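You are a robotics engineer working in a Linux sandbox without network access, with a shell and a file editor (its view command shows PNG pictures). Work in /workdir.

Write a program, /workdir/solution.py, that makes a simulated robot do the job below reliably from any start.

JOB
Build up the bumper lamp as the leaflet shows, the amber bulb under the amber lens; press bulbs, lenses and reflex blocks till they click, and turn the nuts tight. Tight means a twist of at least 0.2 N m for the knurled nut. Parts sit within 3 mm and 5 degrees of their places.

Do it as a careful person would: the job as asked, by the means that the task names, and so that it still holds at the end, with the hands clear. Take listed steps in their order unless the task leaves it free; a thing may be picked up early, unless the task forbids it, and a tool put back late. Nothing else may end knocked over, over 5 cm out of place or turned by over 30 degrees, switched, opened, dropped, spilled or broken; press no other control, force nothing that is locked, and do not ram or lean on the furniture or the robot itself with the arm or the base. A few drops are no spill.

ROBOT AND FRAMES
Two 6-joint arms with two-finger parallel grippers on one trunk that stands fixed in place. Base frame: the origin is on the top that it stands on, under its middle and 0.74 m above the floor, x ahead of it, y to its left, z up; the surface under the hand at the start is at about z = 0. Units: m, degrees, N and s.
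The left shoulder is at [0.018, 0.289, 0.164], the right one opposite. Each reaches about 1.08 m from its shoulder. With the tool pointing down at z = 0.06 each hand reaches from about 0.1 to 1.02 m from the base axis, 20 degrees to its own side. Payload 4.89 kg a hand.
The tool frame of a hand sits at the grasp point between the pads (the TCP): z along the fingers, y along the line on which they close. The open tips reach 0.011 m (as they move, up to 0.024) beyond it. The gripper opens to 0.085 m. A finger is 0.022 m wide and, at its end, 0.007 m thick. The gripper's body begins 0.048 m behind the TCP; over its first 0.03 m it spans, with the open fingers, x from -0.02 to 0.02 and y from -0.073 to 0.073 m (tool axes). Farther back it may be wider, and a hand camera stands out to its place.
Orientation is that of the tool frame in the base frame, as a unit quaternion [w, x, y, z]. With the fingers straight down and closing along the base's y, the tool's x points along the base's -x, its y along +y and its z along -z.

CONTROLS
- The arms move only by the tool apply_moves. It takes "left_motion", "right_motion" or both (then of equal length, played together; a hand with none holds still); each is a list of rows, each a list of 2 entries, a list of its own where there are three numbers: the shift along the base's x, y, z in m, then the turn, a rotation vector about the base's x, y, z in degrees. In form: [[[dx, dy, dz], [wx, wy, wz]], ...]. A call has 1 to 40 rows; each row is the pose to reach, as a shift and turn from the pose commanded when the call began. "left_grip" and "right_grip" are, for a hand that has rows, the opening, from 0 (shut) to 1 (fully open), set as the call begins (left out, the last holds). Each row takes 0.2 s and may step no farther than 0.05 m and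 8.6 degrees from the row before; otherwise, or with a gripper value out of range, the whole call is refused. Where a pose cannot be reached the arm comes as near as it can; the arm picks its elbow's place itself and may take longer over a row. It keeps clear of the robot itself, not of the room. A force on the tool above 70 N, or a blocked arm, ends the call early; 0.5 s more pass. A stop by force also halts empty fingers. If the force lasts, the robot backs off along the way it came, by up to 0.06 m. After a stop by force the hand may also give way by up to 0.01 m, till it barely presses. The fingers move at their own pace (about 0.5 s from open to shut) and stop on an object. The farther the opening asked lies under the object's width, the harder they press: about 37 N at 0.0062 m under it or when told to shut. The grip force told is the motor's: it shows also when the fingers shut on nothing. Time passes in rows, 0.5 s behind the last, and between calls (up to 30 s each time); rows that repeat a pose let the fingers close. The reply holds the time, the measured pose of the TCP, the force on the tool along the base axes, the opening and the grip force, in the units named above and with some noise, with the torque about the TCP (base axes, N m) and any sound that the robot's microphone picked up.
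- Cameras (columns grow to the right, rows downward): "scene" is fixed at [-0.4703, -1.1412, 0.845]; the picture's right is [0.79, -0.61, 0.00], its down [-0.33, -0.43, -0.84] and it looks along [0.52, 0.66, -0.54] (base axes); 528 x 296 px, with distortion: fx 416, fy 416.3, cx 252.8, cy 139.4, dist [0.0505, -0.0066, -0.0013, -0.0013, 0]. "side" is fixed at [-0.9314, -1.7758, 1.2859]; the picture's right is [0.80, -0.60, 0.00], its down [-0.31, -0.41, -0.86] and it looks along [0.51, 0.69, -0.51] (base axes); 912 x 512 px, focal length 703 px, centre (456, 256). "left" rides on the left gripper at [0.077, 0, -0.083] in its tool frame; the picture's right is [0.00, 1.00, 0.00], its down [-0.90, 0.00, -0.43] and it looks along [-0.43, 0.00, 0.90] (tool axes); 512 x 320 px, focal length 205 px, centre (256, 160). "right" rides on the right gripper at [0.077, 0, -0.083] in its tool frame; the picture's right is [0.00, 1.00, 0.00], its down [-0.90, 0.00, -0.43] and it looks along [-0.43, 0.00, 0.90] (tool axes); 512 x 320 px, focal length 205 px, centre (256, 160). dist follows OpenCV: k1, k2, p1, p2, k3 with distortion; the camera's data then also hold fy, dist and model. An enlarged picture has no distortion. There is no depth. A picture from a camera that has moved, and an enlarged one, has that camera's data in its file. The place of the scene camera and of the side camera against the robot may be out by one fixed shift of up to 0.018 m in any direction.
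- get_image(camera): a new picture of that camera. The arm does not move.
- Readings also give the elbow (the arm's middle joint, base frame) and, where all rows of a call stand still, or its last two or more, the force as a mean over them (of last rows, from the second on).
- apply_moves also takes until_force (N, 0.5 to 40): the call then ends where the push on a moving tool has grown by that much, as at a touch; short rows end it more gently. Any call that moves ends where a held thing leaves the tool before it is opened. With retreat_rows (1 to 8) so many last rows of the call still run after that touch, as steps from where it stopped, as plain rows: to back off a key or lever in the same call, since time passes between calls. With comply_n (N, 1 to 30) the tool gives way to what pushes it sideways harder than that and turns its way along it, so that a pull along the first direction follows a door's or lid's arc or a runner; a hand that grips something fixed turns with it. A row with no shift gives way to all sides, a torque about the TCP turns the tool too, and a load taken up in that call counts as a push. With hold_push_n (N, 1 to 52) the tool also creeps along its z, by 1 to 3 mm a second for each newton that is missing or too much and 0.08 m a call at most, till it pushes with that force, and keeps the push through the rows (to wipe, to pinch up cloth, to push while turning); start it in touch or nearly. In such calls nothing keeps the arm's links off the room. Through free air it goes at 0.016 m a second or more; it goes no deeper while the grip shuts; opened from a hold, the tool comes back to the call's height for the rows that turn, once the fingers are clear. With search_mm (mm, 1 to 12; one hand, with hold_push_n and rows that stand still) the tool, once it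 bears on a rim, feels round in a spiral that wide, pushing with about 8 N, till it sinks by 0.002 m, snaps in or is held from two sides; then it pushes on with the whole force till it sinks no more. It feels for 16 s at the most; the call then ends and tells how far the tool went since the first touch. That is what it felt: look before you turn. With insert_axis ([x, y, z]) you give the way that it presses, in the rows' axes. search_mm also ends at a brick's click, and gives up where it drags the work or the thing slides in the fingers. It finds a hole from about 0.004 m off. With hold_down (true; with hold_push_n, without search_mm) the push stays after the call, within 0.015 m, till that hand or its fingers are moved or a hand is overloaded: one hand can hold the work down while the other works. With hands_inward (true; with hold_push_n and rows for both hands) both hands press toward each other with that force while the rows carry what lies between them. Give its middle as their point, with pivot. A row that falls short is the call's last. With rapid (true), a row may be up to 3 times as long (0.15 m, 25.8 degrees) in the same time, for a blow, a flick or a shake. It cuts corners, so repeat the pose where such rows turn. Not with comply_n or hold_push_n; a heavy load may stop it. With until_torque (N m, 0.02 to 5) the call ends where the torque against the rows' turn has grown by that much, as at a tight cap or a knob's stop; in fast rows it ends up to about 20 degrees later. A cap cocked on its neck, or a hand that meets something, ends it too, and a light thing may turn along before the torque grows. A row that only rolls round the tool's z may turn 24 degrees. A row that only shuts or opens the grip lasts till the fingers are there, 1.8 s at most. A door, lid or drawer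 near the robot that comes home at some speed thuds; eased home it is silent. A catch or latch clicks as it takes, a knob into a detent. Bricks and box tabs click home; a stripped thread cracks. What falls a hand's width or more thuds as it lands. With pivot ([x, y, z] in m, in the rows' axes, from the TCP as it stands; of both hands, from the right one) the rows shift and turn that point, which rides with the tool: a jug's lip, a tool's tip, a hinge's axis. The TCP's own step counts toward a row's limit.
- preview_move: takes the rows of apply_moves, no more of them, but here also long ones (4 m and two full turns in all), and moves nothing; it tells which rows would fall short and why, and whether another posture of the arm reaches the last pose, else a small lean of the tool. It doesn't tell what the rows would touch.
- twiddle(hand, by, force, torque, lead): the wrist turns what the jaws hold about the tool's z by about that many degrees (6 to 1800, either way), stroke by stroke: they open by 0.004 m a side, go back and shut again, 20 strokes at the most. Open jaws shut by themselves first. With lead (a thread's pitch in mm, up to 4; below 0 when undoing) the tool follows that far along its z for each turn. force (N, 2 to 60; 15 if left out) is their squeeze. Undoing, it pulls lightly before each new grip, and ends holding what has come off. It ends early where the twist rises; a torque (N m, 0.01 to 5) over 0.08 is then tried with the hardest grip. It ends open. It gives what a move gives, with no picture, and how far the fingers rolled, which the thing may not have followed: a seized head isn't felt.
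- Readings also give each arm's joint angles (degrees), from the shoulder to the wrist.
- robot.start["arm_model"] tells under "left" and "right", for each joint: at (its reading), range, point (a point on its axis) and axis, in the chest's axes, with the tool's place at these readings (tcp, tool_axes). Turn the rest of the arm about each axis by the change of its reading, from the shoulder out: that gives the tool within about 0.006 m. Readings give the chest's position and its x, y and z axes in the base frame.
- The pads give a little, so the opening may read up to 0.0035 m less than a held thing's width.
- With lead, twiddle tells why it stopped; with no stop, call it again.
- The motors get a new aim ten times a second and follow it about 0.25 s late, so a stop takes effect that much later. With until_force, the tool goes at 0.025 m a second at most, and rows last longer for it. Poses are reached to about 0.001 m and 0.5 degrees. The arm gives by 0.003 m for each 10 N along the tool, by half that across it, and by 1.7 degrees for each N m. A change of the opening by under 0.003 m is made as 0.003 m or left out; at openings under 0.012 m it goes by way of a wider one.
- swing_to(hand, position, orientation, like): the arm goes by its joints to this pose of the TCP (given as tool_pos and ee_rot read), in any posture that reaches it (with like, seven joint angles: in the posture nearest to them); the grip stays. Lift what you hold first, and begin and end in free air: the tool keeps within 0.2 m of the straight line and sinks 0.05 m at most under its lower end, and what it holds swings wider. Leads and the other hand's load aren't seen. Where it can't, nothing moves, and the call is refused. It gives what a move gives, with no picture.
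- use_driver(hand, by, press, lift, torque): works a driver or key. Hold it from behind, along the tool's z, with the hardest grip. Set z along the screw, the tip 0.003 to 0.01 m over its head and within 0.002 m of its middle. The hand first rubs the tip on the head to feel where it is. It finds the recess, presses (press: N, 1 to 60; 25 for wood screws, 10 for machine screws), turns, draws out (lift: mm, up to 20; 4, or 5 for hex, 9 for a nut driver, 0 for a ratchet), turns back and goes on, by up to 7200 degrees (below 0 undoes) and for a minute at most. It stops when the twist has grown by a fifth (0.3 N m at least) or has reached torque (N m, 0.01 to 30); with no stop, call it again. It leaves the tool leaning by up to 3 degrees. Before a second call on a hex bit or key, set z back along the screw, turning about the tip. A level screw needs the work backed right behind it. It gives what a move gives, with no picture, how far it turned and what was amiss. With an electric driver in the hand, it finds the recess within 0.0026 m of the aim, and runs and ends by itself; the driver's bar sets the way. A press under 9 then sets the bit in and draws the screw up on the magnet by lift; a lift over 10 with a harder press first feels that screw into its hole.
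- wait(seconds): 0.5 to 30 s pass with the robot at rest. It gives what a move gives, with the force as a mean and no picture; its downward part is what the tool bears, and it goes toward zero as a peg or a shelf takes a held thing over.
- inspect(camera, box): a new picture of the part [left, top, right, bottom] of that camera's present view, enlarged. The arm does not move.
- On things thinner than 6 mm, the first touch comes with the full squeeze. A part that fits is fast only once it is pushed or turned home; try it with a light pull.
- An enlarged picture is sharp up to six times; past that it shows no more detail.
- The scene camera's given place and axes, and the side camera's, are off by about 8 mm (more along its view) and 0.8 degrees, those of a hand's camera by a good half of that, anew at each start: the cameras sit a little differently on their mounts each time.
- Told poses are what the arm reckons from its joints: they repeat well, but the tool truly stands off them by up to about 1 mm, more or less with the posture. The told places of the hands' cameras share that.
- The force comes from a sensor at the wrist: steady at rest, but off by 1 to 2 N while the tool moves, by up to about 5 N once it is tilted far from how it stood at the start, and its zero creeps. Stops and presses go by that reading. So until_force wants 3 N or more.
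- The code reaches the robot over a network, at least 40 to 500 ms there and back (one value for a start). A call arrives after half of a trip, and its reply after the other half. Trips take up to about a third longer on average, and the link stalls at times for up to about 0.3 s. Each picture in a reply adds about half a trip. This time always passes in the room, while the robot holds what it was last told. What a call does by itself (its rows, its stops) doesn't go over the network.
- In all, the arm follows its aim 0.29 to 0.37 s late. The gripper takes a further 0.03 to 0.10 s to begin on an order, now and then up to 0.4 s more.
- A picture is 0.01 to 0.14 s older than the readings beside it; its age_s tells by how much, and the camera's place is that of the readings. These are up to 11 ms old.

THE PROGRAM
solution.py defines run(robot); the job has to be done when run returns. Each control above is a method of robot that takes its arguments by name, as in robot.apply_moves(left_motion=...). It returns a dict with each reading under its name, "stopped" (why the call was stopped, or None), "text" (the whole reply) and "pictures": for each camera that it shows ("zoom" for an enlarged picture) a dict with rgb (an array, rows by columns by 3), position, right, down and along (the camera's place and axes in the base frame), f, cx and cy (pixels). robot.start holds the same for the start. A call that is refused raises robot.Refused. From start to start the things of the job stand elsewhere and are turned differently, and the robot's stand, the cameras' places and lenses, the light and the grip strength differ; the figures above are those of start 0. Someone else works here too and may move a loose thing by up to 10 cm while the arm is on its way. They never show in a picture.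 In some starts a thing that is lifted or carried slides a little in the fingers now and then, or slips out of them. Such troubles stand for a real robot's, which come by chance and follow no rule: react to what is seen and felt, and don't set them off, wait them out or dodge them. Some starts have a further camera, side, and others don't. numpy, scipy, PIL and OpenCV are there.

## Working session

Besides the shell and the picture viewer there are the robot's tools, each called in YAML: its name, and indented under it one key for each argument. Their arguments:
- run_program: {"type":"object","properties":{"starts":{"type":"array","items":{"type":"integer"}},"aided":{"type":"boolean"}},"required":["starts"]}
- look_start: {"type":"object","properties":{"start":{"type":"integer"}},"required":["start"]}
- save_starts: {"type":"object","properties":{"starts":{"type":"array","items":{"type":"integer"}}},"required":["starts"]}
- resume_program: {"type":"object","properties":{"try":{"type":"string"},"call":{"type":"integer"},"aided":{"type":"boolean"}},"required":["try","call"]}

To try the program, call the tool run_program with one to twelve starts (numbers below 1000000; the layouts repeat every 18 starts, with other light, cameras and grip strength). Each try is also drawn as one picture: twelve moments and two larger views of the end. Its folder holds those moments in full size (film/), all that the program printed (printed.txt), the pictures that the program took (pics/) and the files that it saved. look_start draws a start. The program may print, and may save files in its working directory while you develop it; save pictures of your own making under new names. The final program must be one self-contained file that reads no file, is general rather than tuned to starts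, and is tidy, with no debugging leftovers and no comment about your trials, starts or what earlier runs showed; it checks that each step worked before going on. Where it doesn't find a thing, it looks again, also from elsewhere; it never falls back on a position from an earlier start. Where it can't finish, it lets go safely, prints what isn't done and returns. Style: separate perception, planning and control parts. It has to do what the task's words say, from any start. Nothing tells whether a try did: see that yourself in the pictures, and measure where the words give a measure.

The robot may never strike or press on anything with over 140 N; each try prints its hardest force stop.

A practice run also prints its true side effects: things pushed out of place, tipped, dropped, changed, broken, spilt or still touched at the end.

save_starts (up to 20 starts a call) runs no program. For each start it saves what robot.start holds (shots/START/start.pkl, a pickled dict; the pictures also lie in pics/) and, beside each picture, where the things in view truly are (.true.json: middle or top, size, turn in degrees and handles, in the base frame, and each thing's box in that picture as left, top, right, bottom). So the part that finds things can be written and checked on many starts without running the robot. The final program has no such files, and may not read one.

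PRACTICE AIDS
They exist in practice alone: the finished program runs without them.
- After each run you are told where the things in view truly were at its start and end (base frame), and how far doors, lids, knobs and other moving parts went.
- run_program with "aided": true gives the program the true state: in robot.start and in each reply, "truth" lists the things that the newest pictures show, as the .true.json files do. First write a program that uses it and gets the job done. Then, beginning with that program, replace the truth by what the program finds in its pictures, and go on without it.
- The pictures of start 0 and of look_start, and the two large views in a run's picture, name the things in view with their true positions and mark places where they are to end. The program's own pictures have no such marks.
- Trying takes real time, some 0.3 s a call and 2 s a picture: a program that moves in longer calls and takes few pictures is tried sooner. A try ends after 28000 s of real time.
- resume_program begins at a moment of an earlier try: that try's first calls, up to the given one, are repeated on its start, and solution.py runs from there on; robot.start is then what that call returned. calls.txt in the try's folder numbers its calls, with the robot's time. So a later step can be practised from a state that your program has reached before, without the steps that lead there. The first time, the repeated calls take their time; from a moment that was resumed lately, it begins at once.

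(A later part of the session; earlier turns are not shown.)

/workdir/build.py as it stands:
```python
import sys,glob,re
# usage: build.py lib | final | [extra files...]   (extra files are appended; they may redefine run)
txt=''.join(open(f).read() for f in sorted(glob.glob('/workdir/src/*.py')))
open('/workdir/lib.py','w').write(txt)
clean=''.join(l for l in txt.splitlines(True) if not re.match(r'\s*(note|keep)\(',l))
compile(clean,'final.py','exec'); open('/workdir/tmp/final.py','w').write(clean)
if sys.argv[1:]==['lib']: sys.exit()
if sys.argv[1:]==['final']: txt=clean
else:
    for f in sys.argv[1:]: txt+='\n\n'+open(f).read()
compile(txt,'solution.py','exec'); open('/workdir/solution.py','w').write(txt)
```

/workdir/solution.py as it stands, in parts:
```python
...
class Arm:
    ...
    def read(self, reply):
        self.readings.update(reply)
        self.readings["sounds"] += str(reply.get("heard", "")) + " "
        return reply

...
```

```bash
cd /workdir; cat src/30_find.py
```

```text
# ======================================================================================
# Perception: finding things
# ======================================================================================

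MAP_CELL = 0.004
MAP_POINTS = np.stack(np.meshgrid(np.arange(-0.12, 0.8, MAP_CELL), np.arange(-1.1, 1.1, MAP_CELL), 0.0,
                                  indexing="ij"), axis=-1)[:, :, 0]
ON_BENCH = [0.004, 0.004, 0.001, 0.3, 0.3, 5]
RIM_WIDTH = 0.0014  # a fit may take one edge of a reflector's rim for the other


def best_fit(fits):
    return max(fits, key=lambda fit: fit.merit)


class Survey:
    """Wide pictures of the bench, from which large things are found and small ones are spotted."""

    def __init__(self, pictures, bench):
        self.pictures, self.on_bench = pictures, box_distance(MAP_POINTS, bench) < 0
        self.open = [picture.open_pixels() for picture in pictures]
        self.bench = [picture.open_pixels(bench) for picture in pictures]
        self.colours = [picture.colours(mask) for picture, mask in zip(pictures, self.bench)]

    def share_map(self, marked, usable, points):
        """For each cell of the map: the share of the pictures that have its point marked."""
        votes, weights = np.zeros((2,) + MAP_POINTS.shape[:2], np.float32)
        for picture, marks, free in zip(self.pictures, marked, usable):
            pixels = picture.project(points)
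            weight = (picture.eye[2] / np.linalg.norm(points - picture.eye, axis=-1)) ** 4
            votes += weight * look_up((marks & free).astype(np.float32), pixels)
            weights += weight * look_up(free.astype(np.float32), pixels)
        return votes / (weights + 0.01)

    def colour_map(self, colour, height, masks, known, margin):
        usable = [mask & ~picture.covered(known, margin) for picture, mask in zip(self.pictures, masks)]
        return self.share_map([colours[colour] for colours in self.colours], usable, MAP_POINTS + height * Z)

    def likely_poses(self, kind, known, count=6):
        """Where the kind's footprint best matches its colour on the map."""
        rest = kind.rests[0]
        votes = self.colour_map(kind.colour, (rest[2, 3] + kind.half[2]) / 2, self.open, known, 0.002) * self.on_bench
        reach = int(np.hypot(*kind.half[:2]) / MAP_CELL) + 6
        matches = []
        for yaw in kind.yaws:
            inside = np.zeros((2 * reach + 1,) * 2, np.uint8)
            for at, half in Thing(kind, turn(Z, yaw)).boxes():
                outline = carry(at, corners(half))[:, 1::-1] / MAP_CELL + reach
                cv2.fillConvexPoly(inside, cv2.convexHull(outline.round().astype(np.int32)), 1)
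            around = cv2.dilate(inside, np.ones((9, 9), np.uint8)) - inside
            match = cv2.filter2D(votes, -1, inside / inside.sum() - 0.7 * around / around.sum(),
                                 borderType=cv2.BORDER_CONSTANT)
            cell = np.unravel_index(np.argmax(match), match.shape)
            matches.append((match[cell], shift(MAP_POINTS[cell]) @ turn(Z, yaw) @ rest))
        return [at for match, at in sorted(matches, key=lambda m: -m[0])[:count] if match > 0.15]

    def find(self, kind, known, freedom=ON_BENCH):
        """The best fit of a large thing, or None."""
        masks = [mask & ~picture.covered(known) for picture, mask in zip(self.pictures, self.open)]
        if kind is LEAFLET:
            poses = [shift(0.55, y, 0) @ turn(Z, yaw) for y in (-0.27, 0, 0.27) for yaw in range(-120, -59, 4)]
            starts = self._scan(kind, poses, level_grid(0.19, 0.012), masks, 3)
        else:
            shifts = level_grid(0.02 + kind.half[2] / 3, 0.004)
            starts = [self._scan(kind, [at @ turn(Z, yaw) for yaw in range(-15, 16, 5)], shifts, masks, 1)[0]
                      for at in self.likely_poses(kind, known)]
        fits = [fit_edges(kind.shape, at, self.showing(at), freedom, 8 * MM, known, looseness=3 * MM) for at in starts]
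        return best_fit(fits) if fits else None

    def showing(self, at):
        """The pictures that are nearest to a pose."""
        return sorted(self.pictures, key=lambda p: angle_between(at[:3, 3] - p.eye, p.pose[:3, 2] - Z))[:4]

    def _scan(self, kind, poses, shifts, masks, best):
        chosen = self.showing(poses[len(poses) // 2])
        return scan_edges(kind.shape, poses, shifts, chosen, [masks[self.pictures.index(p)] for p in chosen], best)

    def spots(self, known):
        """Places on the open bench where something small and not yet known lies, the clearest first."""
        return peaks_of(self.colour_map("odd", 0.012, self.bench, known, 0.004), MAP_POINTS + 0.012 * Z)

    def new_spots(self, kind, known, earlier, then):
        """Like spots, but also on and between the known things. It needs earlier pictures from the same
        places, and the things as they lay then."""
        def moved(things, others):
            return [thing for thing in things if all(np.linalg.norm(thing.at - o.at) > 0.004 for o in others)]

        alike = [thing for thing in known if thing.kind.colour == kind.colour]
        marked, usable = [], []
        for picture, before, colours, mask in zip(self.pictures, earlier, self.colours, self.open):
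            unexplained = ~picture.covered(moved(known, then), 0.003)
            unexplained &= colours["odd"] | ~picture.covered(moved(then, known), 0.012)
            coloured = colours[kind.colour] & ~picture.covered(alike, 0.002) & (kind is not REFLECTOR)
            marked.append(picture.changes(before) & (unexplained | coloured))
            usable.append(mask & before.open_pixels())
        points = on_top(MAP_POINTS, known) + 0.012 * Z
        return peaks_of(self.share_map(marked, usable, points) * self.on_bench, points)


def peaks_of(votes, points):
    votes = cv2.GaussianBlur(ndimage.grey_opening(votes, 3), (0, 0), 2)
    peaks = (votes == ndimage.maximum_filter(votes, 9)) & (votes > 0.12)
    return list(points[peaks][np.argsort(-votes[peaks])])


def on_top(points, things, margin=0.0):
    """The points let down on to the bench, or on to the low things that lie there."""
    heights = np.zeros(points.shape[:-1])
    for box in (box for thing in things if thing.kind is not LEAFLET for box in thing.boxes()):
        over = box_distance(points * [1, 1, 0] + box[0][2, 3] * Z, box) < margin
        heights = np.maximum(heights, over * (box[0][2, 3] + np.abs(box[0][2, :3]) @ box[1]))
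    return points * [1, 1, 0] + heights[..., None] * Z


def camera_fix(pictures, housing):
    """How a camera truly sits on its mount, and the housing's pose, from pictures of the housing."""
    def expected(picture, guess):
        return picture.pose @ inverse(picture.told @ from_step(guess[:6])) @ nudge(housing, guess[6:])

    def misses(guess):
        seen = [np.linalg.solve(np.linalg.cholesky(fit.spread + posture), step_between(expected(p, guess), fit.pose))
                for p, fit in zip(pictures, fits) if fit.score > 0.35]
        return np.concatenate(seen + [guess / prior])

    posture = np.diag(np.square([0.25 * MM] * 3 + [0.06] * 3))
    prior = np.array([0.006] * 3 + [1] * 3 + [0.02, 0.02, 0.002, 0.2, 0.2, 3])
    poses = [housing @ turn(Z, yaw) for yaw in (-1.5, 0, 1.5)]
    starts = [scan_edges(HOUSING.shape, poses, level_grid(0.02, 0.0015), [p], [p.open_pixels()], count=200)[0]
              for p in pictures]
    guess = np.zeros(12)
    for reach in (3 * MM, 1 * MM):
        fits = [fit_edges(HOUSING.shape, at, [p], [0.005] * 3 + [1] * 3, reach) for at, p in zip(starts, pictures)]
        guess = least_squares(misses, guess, x_scale=prior, loss="soft_l1").x
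        starts = [expected(picture, guess) for picture in pictures]
    agreeing = [fit.score > 0.35 and gap_between(fit.pose, at)[0] < 1.5 * MM for fit, at in zip(fits, starts)]
    return from_step(guess[:6]), nudge(housing, guess[6:]), sum(agreeing)


def strip_colours(pictures, housing):
    """The colours of the three strips that mark the bays, in the bays' order."""
    shades = []
    for x in BAYS:
        points = carry(housing, (rectangle(15, 2, STRIP_PLACE[1], (x, STRIP_PLACE[0]))) * MM)
        seen = [look_up(p.smooth, p.project(points))[p.shows(points, [Thing(HOUSING, shift(-MM * Z) @ housing)])]
                for p in pictures]
        shades.append(np.median(np.concatenate(seen), axis=0))
    red, green, blue = np.transpose(shades)
    white = np.argmax(blue / red)
    amber = np.argmax(np.where(np.arange(3) == white, 0, green / red))
    return ["white" if k == white else "amber" if k == amber else "red" for k in range(3)]


def colour_share(thing, picture, mask, others=()):
    """How much of the thing's inner part the picture shows in a mask's colour."""
    points = carry(thing.pose, np.random.default_rng(0).uniform(-0.65, 0.65, (150, 3)) * thing.kind.half)
    points = points[picture.shows(points, others)]
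    return float(np.mean(look_up(mask.astype(np.float32), picture.project(points)))) if len(points) else 0.0


def upper_side(at):
    """Which way is up across a round part's axis, in the part's frame."""
    across = at[2, :3] * [1, 1, 0]
    return unit(across) if np.linalg.norm(across) > 0.2 else X


def laid_flat(kind, at):
    """A pose with its lean taken out, as if the part lay alone on the bench at the origin."""
    up = at[2, :3]
    if kind in BULBS or (kind is NUT and abs(up[2]) < 0.7):
        side, height = upper_side(at), kind.half[0]
    else:
        side = np.eye(3)[np.argmax(np.abs(up))] * np.sign(up)
        height = np.abs(side) @ kind.half
    level = Rotation.align_vectors([Z], [at[:3, :3] @ side])[0].as_matrix()
    return pose(level @ at[:3, :3], height * Z)


def lies_flat(thing):
    rest = laid_flat(thing.kind, thing.pose)
    lean = gap_between(thing.pose, rest)[1]
    return lean < (8 if thing.kind in BULBS else 5) and abs(thing.at[2] - rest[2, 3]) < 0.003


def clearances(thing, others):
    """How far a thing is above the bench, and how far from the nearest other thing."""
    skin = thing.skin()
    return skin[:, 2].min(), min([box_distance(skin, box).min() for o in others for box in o.boxes()], default=1)


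def rolled_right(at, pictures, others):
    """A bulb's pose, rolled about its axis till its wedge base fits best."""
    freedom = [0.0003, 0.0003, 0.0003, 0.5, 0.5, 8]
    return best_fit([fit_edges(WEDGE, at @ turn(Z, roll), pictures, freedom, 1.5 * MM, others, at[:3, :3])
                     for roll in range(0, 180, 15)]).pose


def flat_fit(kind, start, pictures, others):
    """Fits a part that lies flat on the bench. A bulb may have tipped a little, which takes two pictures to tell."""
    def fitted(at, reach=3 * MM):
        rest = laid_flat(kind, at)
        place = pictures[-1].on_level(pictures[-1].project(at[:3, 3]), rest[2, 3]) * [1, 1, 0]
        frame = np.c_[unit(np.cross(rest[:3, 2], Z)), rest[:3, 2], Z] if kind in BULBS else np.eye(3)
        turns = [5 if len(pictures) > 1 else 0.3, 8, 8] if kind in BULBS else [0.3, 0.3, 8]
        freedom = [0.004, 0.004, 0.0005] + turns
        return fit_edges(kind.shape, shift(place) @ rest, pictures, freedom, reach, others, frame)

    fit = fitted(start)
    if kind is REFLECTOR:
        flipped = fitted(fit.pose @ turn(X, 180))
        if abs(fit.pose[2, 2]) < 0.7:
            return flipped if flipped.merit > fit.merit + 0.02 else fit
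        down, up = sorted([fit, flipped], key=lambda fit: fit.pose[2, 2])
        up = best_fit([up] + [fitted(up.pose @ shift(step), 0.8 * MM) for step in ring(RIM_WIDTH, 0, 4)])
        return down if down.score > up.score + 0.12 else up  # the few edges of its back also fit its front
    return fitted(rolled_right(fit.pose, pictures, others)) if kind in BULBS else fit


def shape_at(kind, place):
    return NUT_ON_LAMP if kind is NUT and place[2] > RIM * MM else kind.shape


def settled_fit(kind, start, pictures, others):
    """Fits a part at rest. It is taken to lie flat, unless it has something to lean on and clearly does so."""
    def free_fit(at):
        return fit_edges(shape_at(kind, at[:3, 3]), at, pictures, [0.0015, 0.0015, 0.0015, 8, 8, 5], 3 * MM, others)

    if kind is BEZEL:
        freedom = [0.002, 0.002, 0.001, 0.5, 1, 3]
        return best_fit([fit_edges(shape, start, pictures, freedom, 3 * MM, others, start[:3, :3])
                         for shape in (kind.shape, MIRRORING_BEZEL)])
    flat = flat_fit(kind, start, pictures, others)
    was_flat = lies_flat(Thing(kind, start))
    if was_flat and (flat.merit > 0.9 or clearances(Thing(kind, flat.pose), others)[1] > 0.003):
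        return flat
    free = free_fit(flat.pose if was_flat else start)
    if kind in BULBS:
        free = free_fit(rolled_right(free.pose, pictures, others))
    if clearances(Thing(kind, free.pose), others)[0] < -0.002 or lies_flat(Thing(kind, free.pose)):
        return best_fit([flat, flat_fit(kind, free.pose, pictures, others)])
    return free if free.merit > flat.merit + (0.08 if was_flat else -0.03) else flat


@dataclass
class Find:
    """A part that was seen, and how much of its outline was in view."""
    thing: Thing
    seen: float

    @property
    def likeness(self):
        return self.thing.likeness


def judged(kind, fit, pictures, masks, known):
    thing = Thing(kind, fit.pose)
    share = np.mean([colour_share(thing, picture, mask, known) for picture, mask in zip(pictures, masks)])
    thing.likeness = fit.merit * min(1, share / 0.4)
    return Find(thing, fit.seen)


def likeliest(finds):
    return max(filter(None, finds), key=lambda find: find.likeness, default=None)


def recognise(picture, spot, kinds, known, bench):
    """The part that an enlarged picture most likely shows on the bench near a spot, or None."""
    free = picture.open_pixels() & ~picture.covered(known)
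    colours = picture.colours(free & picture.open_pixels(bench))
    scale, finds = picture.scale(spot), []
    near = np.linalg.norm(picture.pixels() - picture.project(spot), axis=-1) < 0.045 * scale
    for kind in kinds:
        mask = colours[kind.colour] & free
        least = np.prod(np.sort(kind.half)[:2]) * scale ** 2
        if np.sum(mask & near) < least:
            continue
        dense = cv2.GaussianBlur(cv2.resize(mask.astype(np.float32), None, fx=0.25, fy=0.25), (0, 0),
                                 0.25 * np.mean(kind.half) * scale) * near[::4, ::4]
        pixel = 4 * np.array(np.unravel_index(np.argmax(dense), dense.shape)[::-1]) + 1.5
        poses = [shift(picture.on_level(pixel, rest[2, 3]) * [1, 1, 0]) @ turn(Z, yaw) @ rest
                 for rest in kind.rests for yaw in kind.yaws]
        best = 2 if kind in BULBS else 4
        starts = scan_edges(kind.shape, poses, level_grid(0.014, 0.002), [picture], [free], best, 70)
        fit = best_fit([settled_fit(kind, at, [picture], known) for at in starts])
        finds.append(judged(kind, fit, [picture], [mask], known))
    return likeliest(finds)


def cross_checked(guesses, pictures, known, bench):
    """Of the finds from single pictures, the one that holds best in all the pictures together."""
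    colours = [picture.colours(picture.open_pixels(bench) & ~picture.covered(known)) for picture in pictures]
    return likeliest(judged(thing.kind, settled_fit(thing.kind, thing.pose, pictures, known), pictures,
                            [masks[thing.kind.colour] for masks in colours], known)
                     for thing in (guess.thing for guess in guesses))


def attitudes(kind, step=15):
    """Rotations that cover the ways in which a part can be turned, but for those that look alike."""
    rolls = [0] if kind is NUT else range(0, 180, 45 if kind in BULBS else step)
    for tilt in range(0, 181 if kind in BULBS or kind is REFLECTOR else 91, step):
        for heading in np.linspace(0, 360, max(1, round(360 / step * np.sin(np.radians(tilt)))), endpoint=False):
            yield from (turn(Z, heading) @ turn(Y, tilt) @ turn(Z, roll) for roll in rolls)


def recognise_fallen(pictures, spot, kind, known, bench):
    """Finds a part that may lie in any way near a spot, in pictures from several sides. None if none fits."""
    masks = [picture.open_pixels() for picture in pictures]
    shape, alike = shape_at(kind, spot), [thing for thing in known if thing.kind is kind]
    poses = [shift(spot) @ attitude for attitude in attitudes(kind)]
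    starts = scan_edges(shape, poses, ball_grid(0.024, 0.004), pictures, masks, 40, 40)
    fits = [fit_edges(shape, at, pictures, [0.005] * 3 + [12] * 3, 5 * MM, known) for at in starts]
    fits = sorted(fits, key=lambda fit: -fit.merit)[:6]
    flips = [np.eye(4)] if kind is NUT else [np.eye(4), turn(Y, 180)]
    if kind in BULBS:
        flips = [shift(0.007 * Z) @ flip @ shift(-0.007 * Z) @ turn(Z, roll) for flip in flips for roll in (0, 60, 120)]
    fits = [fit_edges(shape, fit.pose @ flip, pictures, [0.003] * 3 + [10] * 3, 2.5 * MM, known)
            for fit in fits for flip in flips]
    colour = "pale" if kind.colour == "white" else kind.colour
    shades = [picture.colours(picture.open_pixels(bench) & ~picture.covered(known))[colour] | (kind is REFLECTOR)
              for picture in pictures]
    finds = []
    for fit in fits:
        thing = Thing(kind, fit.pose)
        above, beside = clearances(thing, known)
        if above > -0.002 and min(above, beside) < 0.003 and all(np.linalg.norm(thing.at - o.at) > 0.01 for o in alike):
            fit = flat_fit(kind, fit.pose, pictures, known) if lies_flat(thing) or beside > 0.012 else fit
            finds.append(judged(kind, fit, pictures, shades, known))
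    return likeliest(finds)


def fallen_bezel(pictures, last, known):
    """Fits the bezel round the pose in which it was last had. It may lie askew on the things there."""
    heights = on_top(MAP_POINTS, known)[..., 2].astype(np.float32)
    frame = rectangle(0.166, 0.026, -BEZEL.half[2])
    underside = np.linspace(frame, np.roll(frame, 1, axis=0), 16, endpoint=False).reshape(-1, 3)
    heading, grid = np.degrees(np.arctan2(last[1, 0], last[0, 0])), level_grid(0.11, 0.007)
    poses = [shift(*last[:2, 3], 0) @ turn(Z, heading + yaw) @ turn(Y, pitch) @ turn(X, roll)
             for yaw in range(-42, 43, 3) for pitch in range(-24, 25, 3) for roll in (0, -20, 20, -45, 45)]
    shifts = []
    for at in poses:
        points = carry(at, underside)[:, None] + grid
        below = look_up(heights, (points - MAP_POINTS[0, 0])[..., 1::-1] / MAP_CELL)
        shifts.append(grid + (below - points[..., 2]).max(axis=0)[:, None] * Z)
    masks = [picture.open_pixels() for picture in pictures]
    starts = scan_edges(BEZEL.shape, poses, np.array(shifts), pictures, masks, 30, 50)
    fits = [fit_edges(BEZEL.shape, at, pictures, [0.006] * 3 + [12, 3, 3], 8 * MM, known, at[:3, :3], MM)
            for at in starts]
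    return best_fit([Fit(last)] + [fit for fit in fits if min(clearances(Thing(BEZEL, fit.pose), known)) > -0.004])


def held_fit(kind, expected, picture):
    """Fits a part between the pads. It may have slid or turned there, but the farther, the clearer the proof asked."""
    shape, axes, mask, roll = kind.shape.in_any_light(), picture.tool[:3, :3], picture.open_pixels(level=None), 0.0
    if kind in BULBS and abs(axes[:, 1] @ expected[:3, 2]) < 0.5:
        across = unit(np.cross(axes[:, 1], expected[:3, 2]))
        axes, roll = np.c_[across, axes[:, 1], np.cross(across, axes[:, 1])], 4.0
    level = kind is BEZEL  # it is always carried level, and so slides only downwards

    def rated_fits(reach, angles, give, turning, doubt):
        grid = level_grid(reach, 0.0015)[:, [0, 2, 1]]
        shifts = (grid[grid[:, 0] == 0] if level else grid) @ axes.T
        poses = [nudge(expected, np.r_[0, 0, 0, angle * axes[:, 1]]) for angle in angles]
        starts = scan_edges(shape, poses, shifts[shifts @ picture.tool[:3, 2] > -0.006], [picture], [mask], best=2)
        freedom = [0.0007 if level else 0.003, 0.0007, 0.003, give, turning, give + roll]
        fits = [fit_edges(shape, at, [picture], freedom, 2 * MM, frame=axes) for at in [expected] + starts]
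        return [(fit.score * np.sqrt(min(1, (fit.seen + 0.1) / (fits[0].seen + 1e-6)))
                 - np.dot(gap_between(expected, fit.pose), [10, 0.004]) - doubt, fit) for fit in fits]

    rated = (rated_fits(0.009, [0], 0.3, 0.1, 0) + rated_fits(0.027, [0], 0.3, 0.1, 0)
             + rated_fits(0.018, range(-44, 45, 4), 1, 5, 0.1))
    return max(rated, key=lambda pair: pair[0])[1]


def face_points(thing, end, stride=0.0002):
    """A grid on the middle of a part's top (end 1) or bottom (end -1); its rows run the longer way."""
    half = thing.kind.half
    x, y = np.meshgrid(*(np.arange(-0.65 * h, 0.65 * h, stride) for h in half[:2]))
    grid = np.stack([x, y, np.full_like(x, end * half[2])], axis=-1)
    return carry(thing.pose, grid if half[0] > half[1] else grid.transpose(1, 0, 2))


def ripple(picture, thing, end):
    """How strongly a face shows the ribs of a lens's top or the prisms of a reflex block's top."""
    stride = 0.0002
    shade = np.log(look_up(picture.smooth, picture.project(face_points(thing, end, stride))).mean(axis=2) + 5)
    profile = shade.mean(axis=0)
    profile = (profile - ndimage.gaussian_filter1d(profile, 12)) * np.hanning(len(profile))

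    def strengths(*rates):
        turns = np.outer(rates, np.arange(len(profile))) * stride / thing.kind.pattern
        return np.abs(np.exp(2j * np.pi * turns) @ profile) * 4 / len(profile)

    return float(strengths(0.97, 1, 1.03).max() - 1.3 * strengths(0.7, 1.3, 1.5).mean())
```

View /workdir/runs/048_start713/film.png

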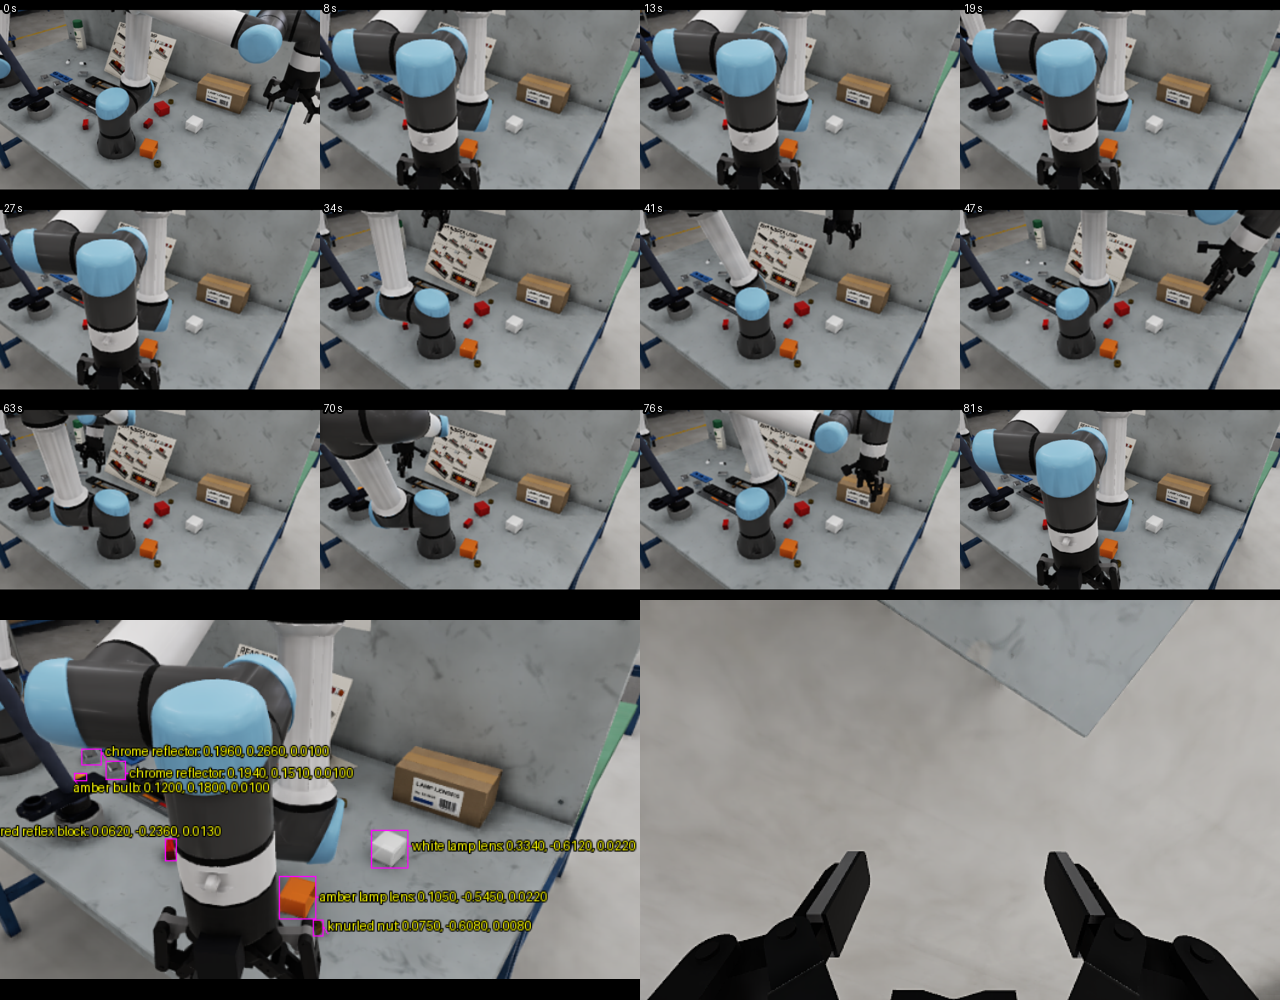

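```bash
cd /workdir; cat src/65_rig.py
```

```text
def viewpoint(point, distance, yaw, pitch):
    """The tool pose whose camera sees a point from that far, looking along yaw and pitch from straight down."""
    tool = tool_at([0, 0, 0], yaw, 17.5 - pitch)
    camera = tool @ CAMERA_MOUNT @ turn(X, 8)
    return shift(point - distance * camera[:3, 2] - camera[:3, 3]) @ tool


class Rig:
    """Both arms and the ways to move and look with them. One arm works while the other waits aside."""

    def __init__(self, robot, world):
        self.robot, self.world, self.readings = robot, world, dict(robot.start, sounds="")
        self.arms = [Arm(robot, hand, self.readings) for hand in HANDS]
        self.seeing_arms = [arm for arm in self.arms if arm.sees]
        self.working = None

    def other(self, arm):
        return self.arms[1 - self.arms.index(arm)]

    def arm_of(self, picture):
        return self.arms[HANDS.index(picture.hand)]

    def clicks(self):
        """How many parts have been heard to snap in, less those heard to pop out."""
        return self.readings["sounds"].count("snap") - self.readings["sounds"].count("pop")

    def as_seen_by(self, arm, at):
        """A pose at the housing, allowing for how that arm stands off its readings there."""
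        return arm.housing @ inverse(self.world.housing.pose) @ at

    def space(self, arm, without=(), planned=True):
        """The arm's free space: with the other arm where it is, or where it is planned to wait."""
        other = self.other(arm)
        joints = WAITING_JOINTS if planned else other.joints
        bumps = [(shift(*at[:2], 0), np.array([0.03, 0.03, at[2] + 0.02])) for at in arm.bumps]
        return Space(arm.chain, other.chain, joints, self.world.boxes(without) + bumps, arm.barred)

    def room_below(self, arm, tool, held):
        """How far the hand can go straight down from a pose."""
        stride = 0.0005
        way = arm.chain.joints([raised(tool, -depth) for depth in np.arange(0, tool[2, 3] + stride, stride)])
        free = self.space(arm, [held]).gaps(way, hand_balls(arm.opening))[0] > 0.001
        return stride * np.argmin(np.r_[free, False])

    def drive(self, arm, target, grip=None, load=np.zeros((0, 4)), without=(), onward=()):
        """Takes the tool to a pose by a free way. Near the robot itself, that and the onward poses are previewed."""
        balls = np.r_[hand_balls(arm.opening), hand_balls(arm.opening if grip is None else grip), load]
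        space, goal = self.space(arm, without, False), arm.chain.joints(target)[0]
        way = None if np.isnan(goal[0]) else space.route(arm.joints, goal, balls, arm.trail)
        poses = way and arm.along(way)
        close = space.room([target, *onward], balls)[1].min() < 0.007
        if way is None or (close and not arm.in_reach(poses + list(onward), grip)):
            raise NoWay(f"no free way for the {arm.hand} arm")
        arm.follow(poses, grip)
        arm.trail += way

    def stand_aside(self, arm):
        try:
            if gap_between(arm.tool, arm.waiting_pose)[0] > 0.01:
                self.drive(arm, arm.waiting_pose)
        except NoWay:
            raise Trouble(f"the {arm.hand} arm is hemmed in") from None

    def travel(self, arm, target, **options):
        self.stand_aside(self.other(arm))
        self.working = arm
        self.drive(arm, target, **options)

    def rods(self, arm, joints, other_joints):
        other = self.other(arm)
        groups = [[part[0] if part.ndim == 3 else part for part in a.chain.rods(q)]
                  for a, q in ((arm, joints), (other, other_joints))]
        return [np.concatenate(part) for part in zip(*groups, hand_rods(other.chain.tool(other_joints)[0]), MAST_RODS)]

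    def view(self, arm, joints):
        """What the arm's camera would see from a posture."""
        tool, rods = arm.chain.tool(joints)[0], self.rods(arm, joints, WAITING_JOINTS)
        return View(tool @ CAMERA_MOUNT @ arm.camera_fix, arm.focal, tool, FULL_OPENING, rods)

    def viewpoints(self, arm, points, distance, directions, without=(), share=0.85):
        """Those poses for (yaw, pitch) directions that the arm can take and that show that share of the points."""
        tools = [viewpoint(np.mean(points, axis=0), distance, *direction) for direction in directions]
        things, robot = self.space(arm).room(tools, hand_balls(FULL_OPENING))
        others = self.world.others(*without)
        for tool, fine in zip(tools, (things > 0.015) & (robot > 0.005)):
            if fine and self.view(arm, arm.chain.joints(tool)[0]).shows(points, others).mean() > share:
                yield tool

    def picture(self, arm, around=None):
        """A picture from the arm's camera; enlarged to the points, if any are given."""
        if around is None:
            data = self.robot.get_image(camera=arm.hand)["pictures"][arm.hand]
        else:
            view = View(arm.tool @ CAMERA_MOUNT @ arm.camera_fix, arm.focal, arm.tool, arm.opening, None)
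            pixels = view.project(around).clip(0, WIDE_SIZE)
            low, high = pixels.min(axis=0), pixels.max(axis=0)
            size = WIDE_SIZE * np.clip(np.max((high - low) / WIDE_SIZE), 1 / 6, 0.99)
            low = np.clip((low + high - size) / 2, 0, WIDE_SIZE - size)
            box = np.r_[low, low + size].round().astype(int).tolist()
            data = self.robot.inspect(camera=arm.hand, box=box)["pictures"]["zoom"]
        rods = self.rods(arm, arm.joints, self.other(arm).joints)
        return Picture(data, arm.camera_fix, arm.hand, arm.tool, arm.opening, rods)
```

```bash
cd /workdir; cat src/50_world.py; cat tmp/dev.py tmp/st.py exp/common.py exp/explore.py
```

```text
# ======================================================================================
# Planning: what is known of the work station
# ======================================================================================

class World:
    """What is known of the work station."""

    def __init__(self):
        self.things = []
        self.housing, self.bay_colours = None, []
        self.unclear = []  # places where something seems to lie that was not recognised
        self.first_pictures, self.first_things = [], []  # how it all looked and lay before the work began
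        self.unexplored = [(shift(0.62, 0, 0.135), np.array([0.24, 1.2, 0.135])),
                           (shift(0.3, 0, 0), np.array([0.5, 1.2, 0.06]))]

    def bench(self):
        """The bench top as a box; the housing is bolted to its middle."""
        if self.housing is None:
            return shift(0.3, 0, 0), np.array([0.32, 0.55, 0.1])
        return self.housing.pose @ shift(0, -0.075, 0), np.array([0.79, 0.385, 0.1])

    def over_housing(self):
        return self.housing.pose, np.array([0.19, 0.05, 0.15])

    def walls(self):
        """The wall behind the bench and the tall stock along it."""
        wall = shift(0.66, 0, 0) @ turn(Z, 90) if self.housing is None else self.housing.pose @ shift(0, -0.46, 0)
        return [(wall @ shift(0, -0.1, 0), np.array([1.2, 0.1, 0.62])), (wall, np.array([1.2, 0.082, 0.21]))]

    def low_stock(self):
        """The strip along the wall in which the parts box stands."""
        return self.housing.pose @ shift(0, -0.4, 0), np.array([1.2, 0.085, 0.11])

    def in_stock(self, point):
        strips = self.walls() + [self.low_stock()] * (not self.loose(PARTS_BOX))
        return min(box_distance(point, box) for box in strips) < 0.01

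    def boxes(self, without=()):
        """Everything to keep clear of."""
        return self.walls() + self.unexplored + [box for thing in self.others(*without) for box in thing.boxes()]

    def others(self, *things):
        return [thing for thing in self.things if thing not in things]

    def loose(self, kind):
        return [thing for thing in self.things if thing.kind is kind and not thing.fitted]

    def small_kinds(self):
        """The kinds of small parts that may still lie about."""
        return [kind for kind in KIT if kind is not BEZEL and (self.loose(kind) or kind in self.missing())]

    def add(self, thing):
        """Notes a part that was found. If it is one too many of its kind, the least sure of them is given up;
        but where all are fairly sure, one that lay near there has moved."""
        alike = self.loose(thing.kind)
        too_many = thing.kind not in self.missing()
        self.things.append(thing)
        if too_many:
            weakest = min(alike + [thing], key=lambda one: one.likeness)
            nearest = min(alike, key=lambda old: np.linalg.norm(old.at - thing.at))
            moved = weakest.likeness > 0.6 and np.linalg.norm(nearest.at - thing.at) < 0.16
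            self.things.remove(nearest if moved else weakest)

    def missing(self):
        return [kind for kind, count in KIT.items() if sum(thing.kind is kind for thing in self.things) < count]
import sys,pickle,glob,time; sys.path[:0]=['/workdir','/workdir/tmp']
from lib import *
import lib
from mont import mont
np.set_printoptions(precision=2,suppress=True,linewidth=200)
def to_step(p): return np.r_[p[:3, 3], rotvec(p[:3, :3])]
lib.to_step=to_step; Arm.force=0
U=np.array([1e3,1e3,1e3,1,1,1])
def pic(d,fix=None):
    t=d['told']
    p=Picture(dict(rgb=d['rgb'],right=t[:3,0],down=t[:3,1],along=t[:3,2],position=t[:3,3],f=d['f'],cx=d['centre'][0]+.5,cy=d['centre'][1]+.5),np.eye(4),d['hand'],d['tool'],d['opening'],d['rods'])
    p.pose=d['pose'] if fix is None else p.told@fix
    p.name=d.get('name'); p.extra=d
    return p
def load(f,fix=None): return [pic(d,None if fix is None else fix[d['hand']]) for d in pickle.load(open(f,'rb'))]
def draw(p,items,scale=1,gain=1,count=200,text=None,others=()):
    im=np.clip(p.rgb[:,:,::-1]*float(gain),0,255).astype(np.uint8)
    if scale!=1: im=cv2.resize(im,None,fx=scale,fy=scale,interpolation=cv2.INTER_CUBIC)
    im=np.ascontiguousarray(im)
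    for sh,at in items:
        pts,n,t=edge_points(sh,at,p,count); pts=pts[p.shows(pts,others)]
        for u in p.project(pts): cv2.circle(im,tuple((((u+.5)*scale-.5)*16).round().astype(int).tolist()),12,(0,255,0),-1,cv2.LINE_AA,4)
    if text: cv2.putText(im,text,(3,14),0,0.5,(0,255,255),1)
    return im
from dev import *
import os
os.chdir('/workdir/tmp')
src=open('/workdir/exp/common.py').read()
exec(src,lib.__dict__)
from lib import *
class R:
    Refused=Exception
    start={}
def state(run,call=None):
    d=glob.glob('/workdir/runs/%s*'%run)[0]
    fs=sorted(glob.glob(d+'/state_*.pkl'),key=lambda f:int(f.split('_')[-1][:-4]))
    f=fs[-1] if call is None else d+'/state_%d.pkl'%call
    return lib.load_state(R(),f)
import pickle, time, os
KEPT=[]
def to_step(p): return np.r_[p[:3, 3], rotvec(p[:3, :3])]
Arm.force=property(lambda self: np.array(self.readings[self.hand + "_force"]))
T0=time.time()
def dump(obj,name):
    pickle.dump(obj,open(name,'wb'))
def pd(p):
    d=dict(p.__dict__)
    return {k:d[k] for k in('rgb','told','pose','f','centre','hand','tool','opening','rods','size')}
def keep(name,pictures,**extra):
    for p in pictures: KEPT.append(dict(pd(p),name=name,call=CALLS[0],truth=TRUTH[0],**extra))
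LOG=open('log.txt','w'); REPLIES=open('replies.txt','w')
CALLS=[0]; TRUTH=[None]
def _fmt(x):
    if isinstance(x,np.ndarray):
        if x.shape==(4,4): x=to_step(x)
        if x.shape==(6,): return '['+' '.join('%.1f'%v for v in x*[1e3,1e3,1e3,1,1,1])+']'
        return '['+' '.join('%.4g'%v for v in x.ravel())+']'
    if isinstance(x,(tuple,list)): return '('+' '.join(_fmt(v) for v in x)+')'
    if isinstance(x,(float,np.floating)): return '%.4g'%x
    return str(x)
def note(*a):
    LOG.write('%4.0f #%d '%(time.time()-T0,CALLS[0])+' '.join(_fmt(x) for x in a)+'\n'); LOG.flush()
class Spy:
    def __init__(self,robot,start=None):
        self._r=robot; self.start=start or robot.start; self.Refused=robot.Refused; self.last=None
    def __getattr__(self,name):
        f=getattr(self._r,name)
        def g(**k):
            CALLS[0]+=1
            REPLIES.write('#%d %s %s\n'%(CALLS[0],name,{a:(len(b) if a.endswith('motion') else b) for a,b in k.items()}))
            r=f(**k)
            if r.get('truth'): TRUTH[0]=r['truth']
            if name not in('inspect','get_image'): REPLIES.write('   '+r['text'].replace('\n',' | ')+'\n')
            REPLIES.flush(); return r
        return g
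KINDS={k.name:k for k in list(KIT)+[BEZEL,HOUSING,LEAFLET]+list(PROPS)}
def save_state(rig,tag=None):
    st=rig.robot.start
    dump(dict(call=CALLS[0],things=[dict(t.__dict__,kind=t.kind.name) for t in rig.world.things],
      arms=[{k:getattr(a,k) for k in('camera_fix','housing','aim')} for a in rig.arms],
      colours=rig.world.bay_colours,readings={k:v for k,v in rig.readings.items() if k not in('pictures','truth')},
      start={'arm_model':st['arm_model'],'chest position':st['chest position'],'pictures':{h:{'f':st['pictures'][h]['f'],'rgb':st['pictures'][h]['rgb'][::16,::16]} for h in HANDS}}),'state_%d.pkl'%CALLS[0])
    note('STATE',tag)
def load_state(robot,path):
    s=pickle.load(open(path,'rb')); CALLS[0]=s['call']
    start={**s['readings'],**{k:v for k,v in robot.start.items() if k!='pictures'},**s['start']}
    for h in HANDS: start['pictures'][h].setdefault('rgb',np.full((4,4,3),100))
    world=World(); world.unexplored=[]; world.bay_colours=s.get('colours',['white','red','amber'])
    world.things=[Thing(**dict(t,kind=KINDS[t['kind']])) for t in s['things']]; world.housing=world.things[0]
    rig=Rig(Spy(robot,start),world)
    for a,d in zip(rig.arms,s['arms']): a.__dict__.update(d)
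    return rig
_run,_fill,_begin=run,Job.fill,Job.begin
def _fill2(self,seat):
    note('=====',seat.kind.name,seat.x); _fill(self,seat); save_state(self.rig)
def _begin2(self):
    _begin(self); save_state(self.rig)
Job.fill,Job.begin=_fill2,_begin2
def carry_on(rig):
    job=Job(rig); w=rig.world
    for seat in seats_in_order(w.bay_colours)[sum(t.fitted for t in w.things):]: job.fill(seat)
    job.finish()
def run(robot):
    try: _run(Spy(robot)); note('END')
    finally: dump(KEPT,'kept.pkl')
def true_near(at):
    tr=TRUTH[0]
    if not tr: return None
    ts=tr['things'] if isinstance(tr,dict) else tr
    t=min(ts,key=lambda t:np.linalg.norm(np.array(t['centre'])-at))
    return t['name'],(at-t['centre'])*1000,t.get('yaw'),t.get('tilt')
_add=World.add
def _add2(self,thing):
    note('ADD',thing.kind.name,thing.pose,thing.pose[2,:3],true_near(thing.at)); _add(self,thing)
World.add=_add2
def run(robot):
    rig=begin(robot); scout=Scout(rig); world=rig.world
    try:
        scout.explore()
        note('missing',[k.name for k in world.missing()])
        for t in world.things: note(t.kind.name,t.pose)
        for a in rig.arms: rig.stand_aside(a)
        save_state(rig)
    finally:
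        dump(KEPT,'kept.pkl')
```

```bash
cd /workdir; python3 build.py final; grep -nE "note\(|keep\(|truth|pickle|open\(" solution.py | head; wc -l solution.py; python3 -c "import ast;ast.parse(open('solution.py').read())"
```

```text
2635 solution.py
```

run_program:
  starts: [800]

```text
start 800: the program ran to its end; ended at 1479 s after 523 calls; force stops 0; side effects: none; picture: runs/049_start800/film.png
truly, at the start (base frame, m): chrome reflector middle [0.081, 0.181, 0.01], turned -131.0 degrees; chrome reflector middle [0.436, 0.284, 0.01], turned -176.0 degrees; chrome reflector middle [0.327, 0.155, 0.01], turned 70.0 degrees; lamp bezel middle [0.31, -0.072, 0.018], turned -91.0 degrees; amber bulb middle [0.108, 0.292, 0.01], turned 91.0 degrees; clear bulb middle [0.094, -0.02, 0.01], turned -2.0 degrees; clear bulb middle [0.163, 0.344, 0.01], turned -140.0 degrees; amber lamp lens middle [0.285, -0.406, 0.022], turned -69.0 degrees; red lamp lens middle [0.242, -0.546, 0.022], turned 13.0 degrees; white lamp lens middle [0.323, -0.296, 0.022], turned 167.0 degrees; red reflex block middle [0.154, -0.358, 0.013], turned -89.0 degrees; red reflex block middle [0.186, -0.42, 0.013], turned 114.0 degrees; knurled nut middle [0.021, -0.273, 0.008], turned 71.0 degrees; knurled nut middle [0.11, -0.57, 0.008], turned -156.0 degrees; leaflet middle [0.486, -0.053, 0.133], turned -88.0 degrees; spray can middle [0.615, 0.46, 0.1], turned -96.0 degrees
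truly, at the end (base frame, m): chrome reflector middle [0.199, -0.1, 0.034], turned -90.0 degrees; chrome reflector middle [0.2, -0.164, 0.034], turned 90.0 degrees; lamp bezel middle [0.2, -0.099, 0.036], turned -90.0 degrees; amber bulb middle [0.2, -0.036, 0.049], turned -89.0 degrees; clear bulb middle [0.2, -0.1, 0.049], turned -90.0 degrees; clear bulb middle [0.2, -0.164, 0.049], turned 88.0 degrees; amber lamp lens middle [0.2, -0.036, 0.051], turned 90.0 degrees; red lamp lens middle [0.2, -0.1, 0.051], turned -90.0 degrees; white lamp lens middle [0.2, -0.164, 0.051], turned 90.0 degrees; red reflex block middle [0.2, 0.009, 0.037], turned -90.0 degrees; red reflex block middle [0.2, -0.209, 0.037], turned 91.0 degrees; knurled nut middle [0.2, -0.25, 0.05], turned 95.0 degrees; knurled nut middle [0.2, 0.05, 0.05], turned 131.0 degrees
The lamp is built up.
```

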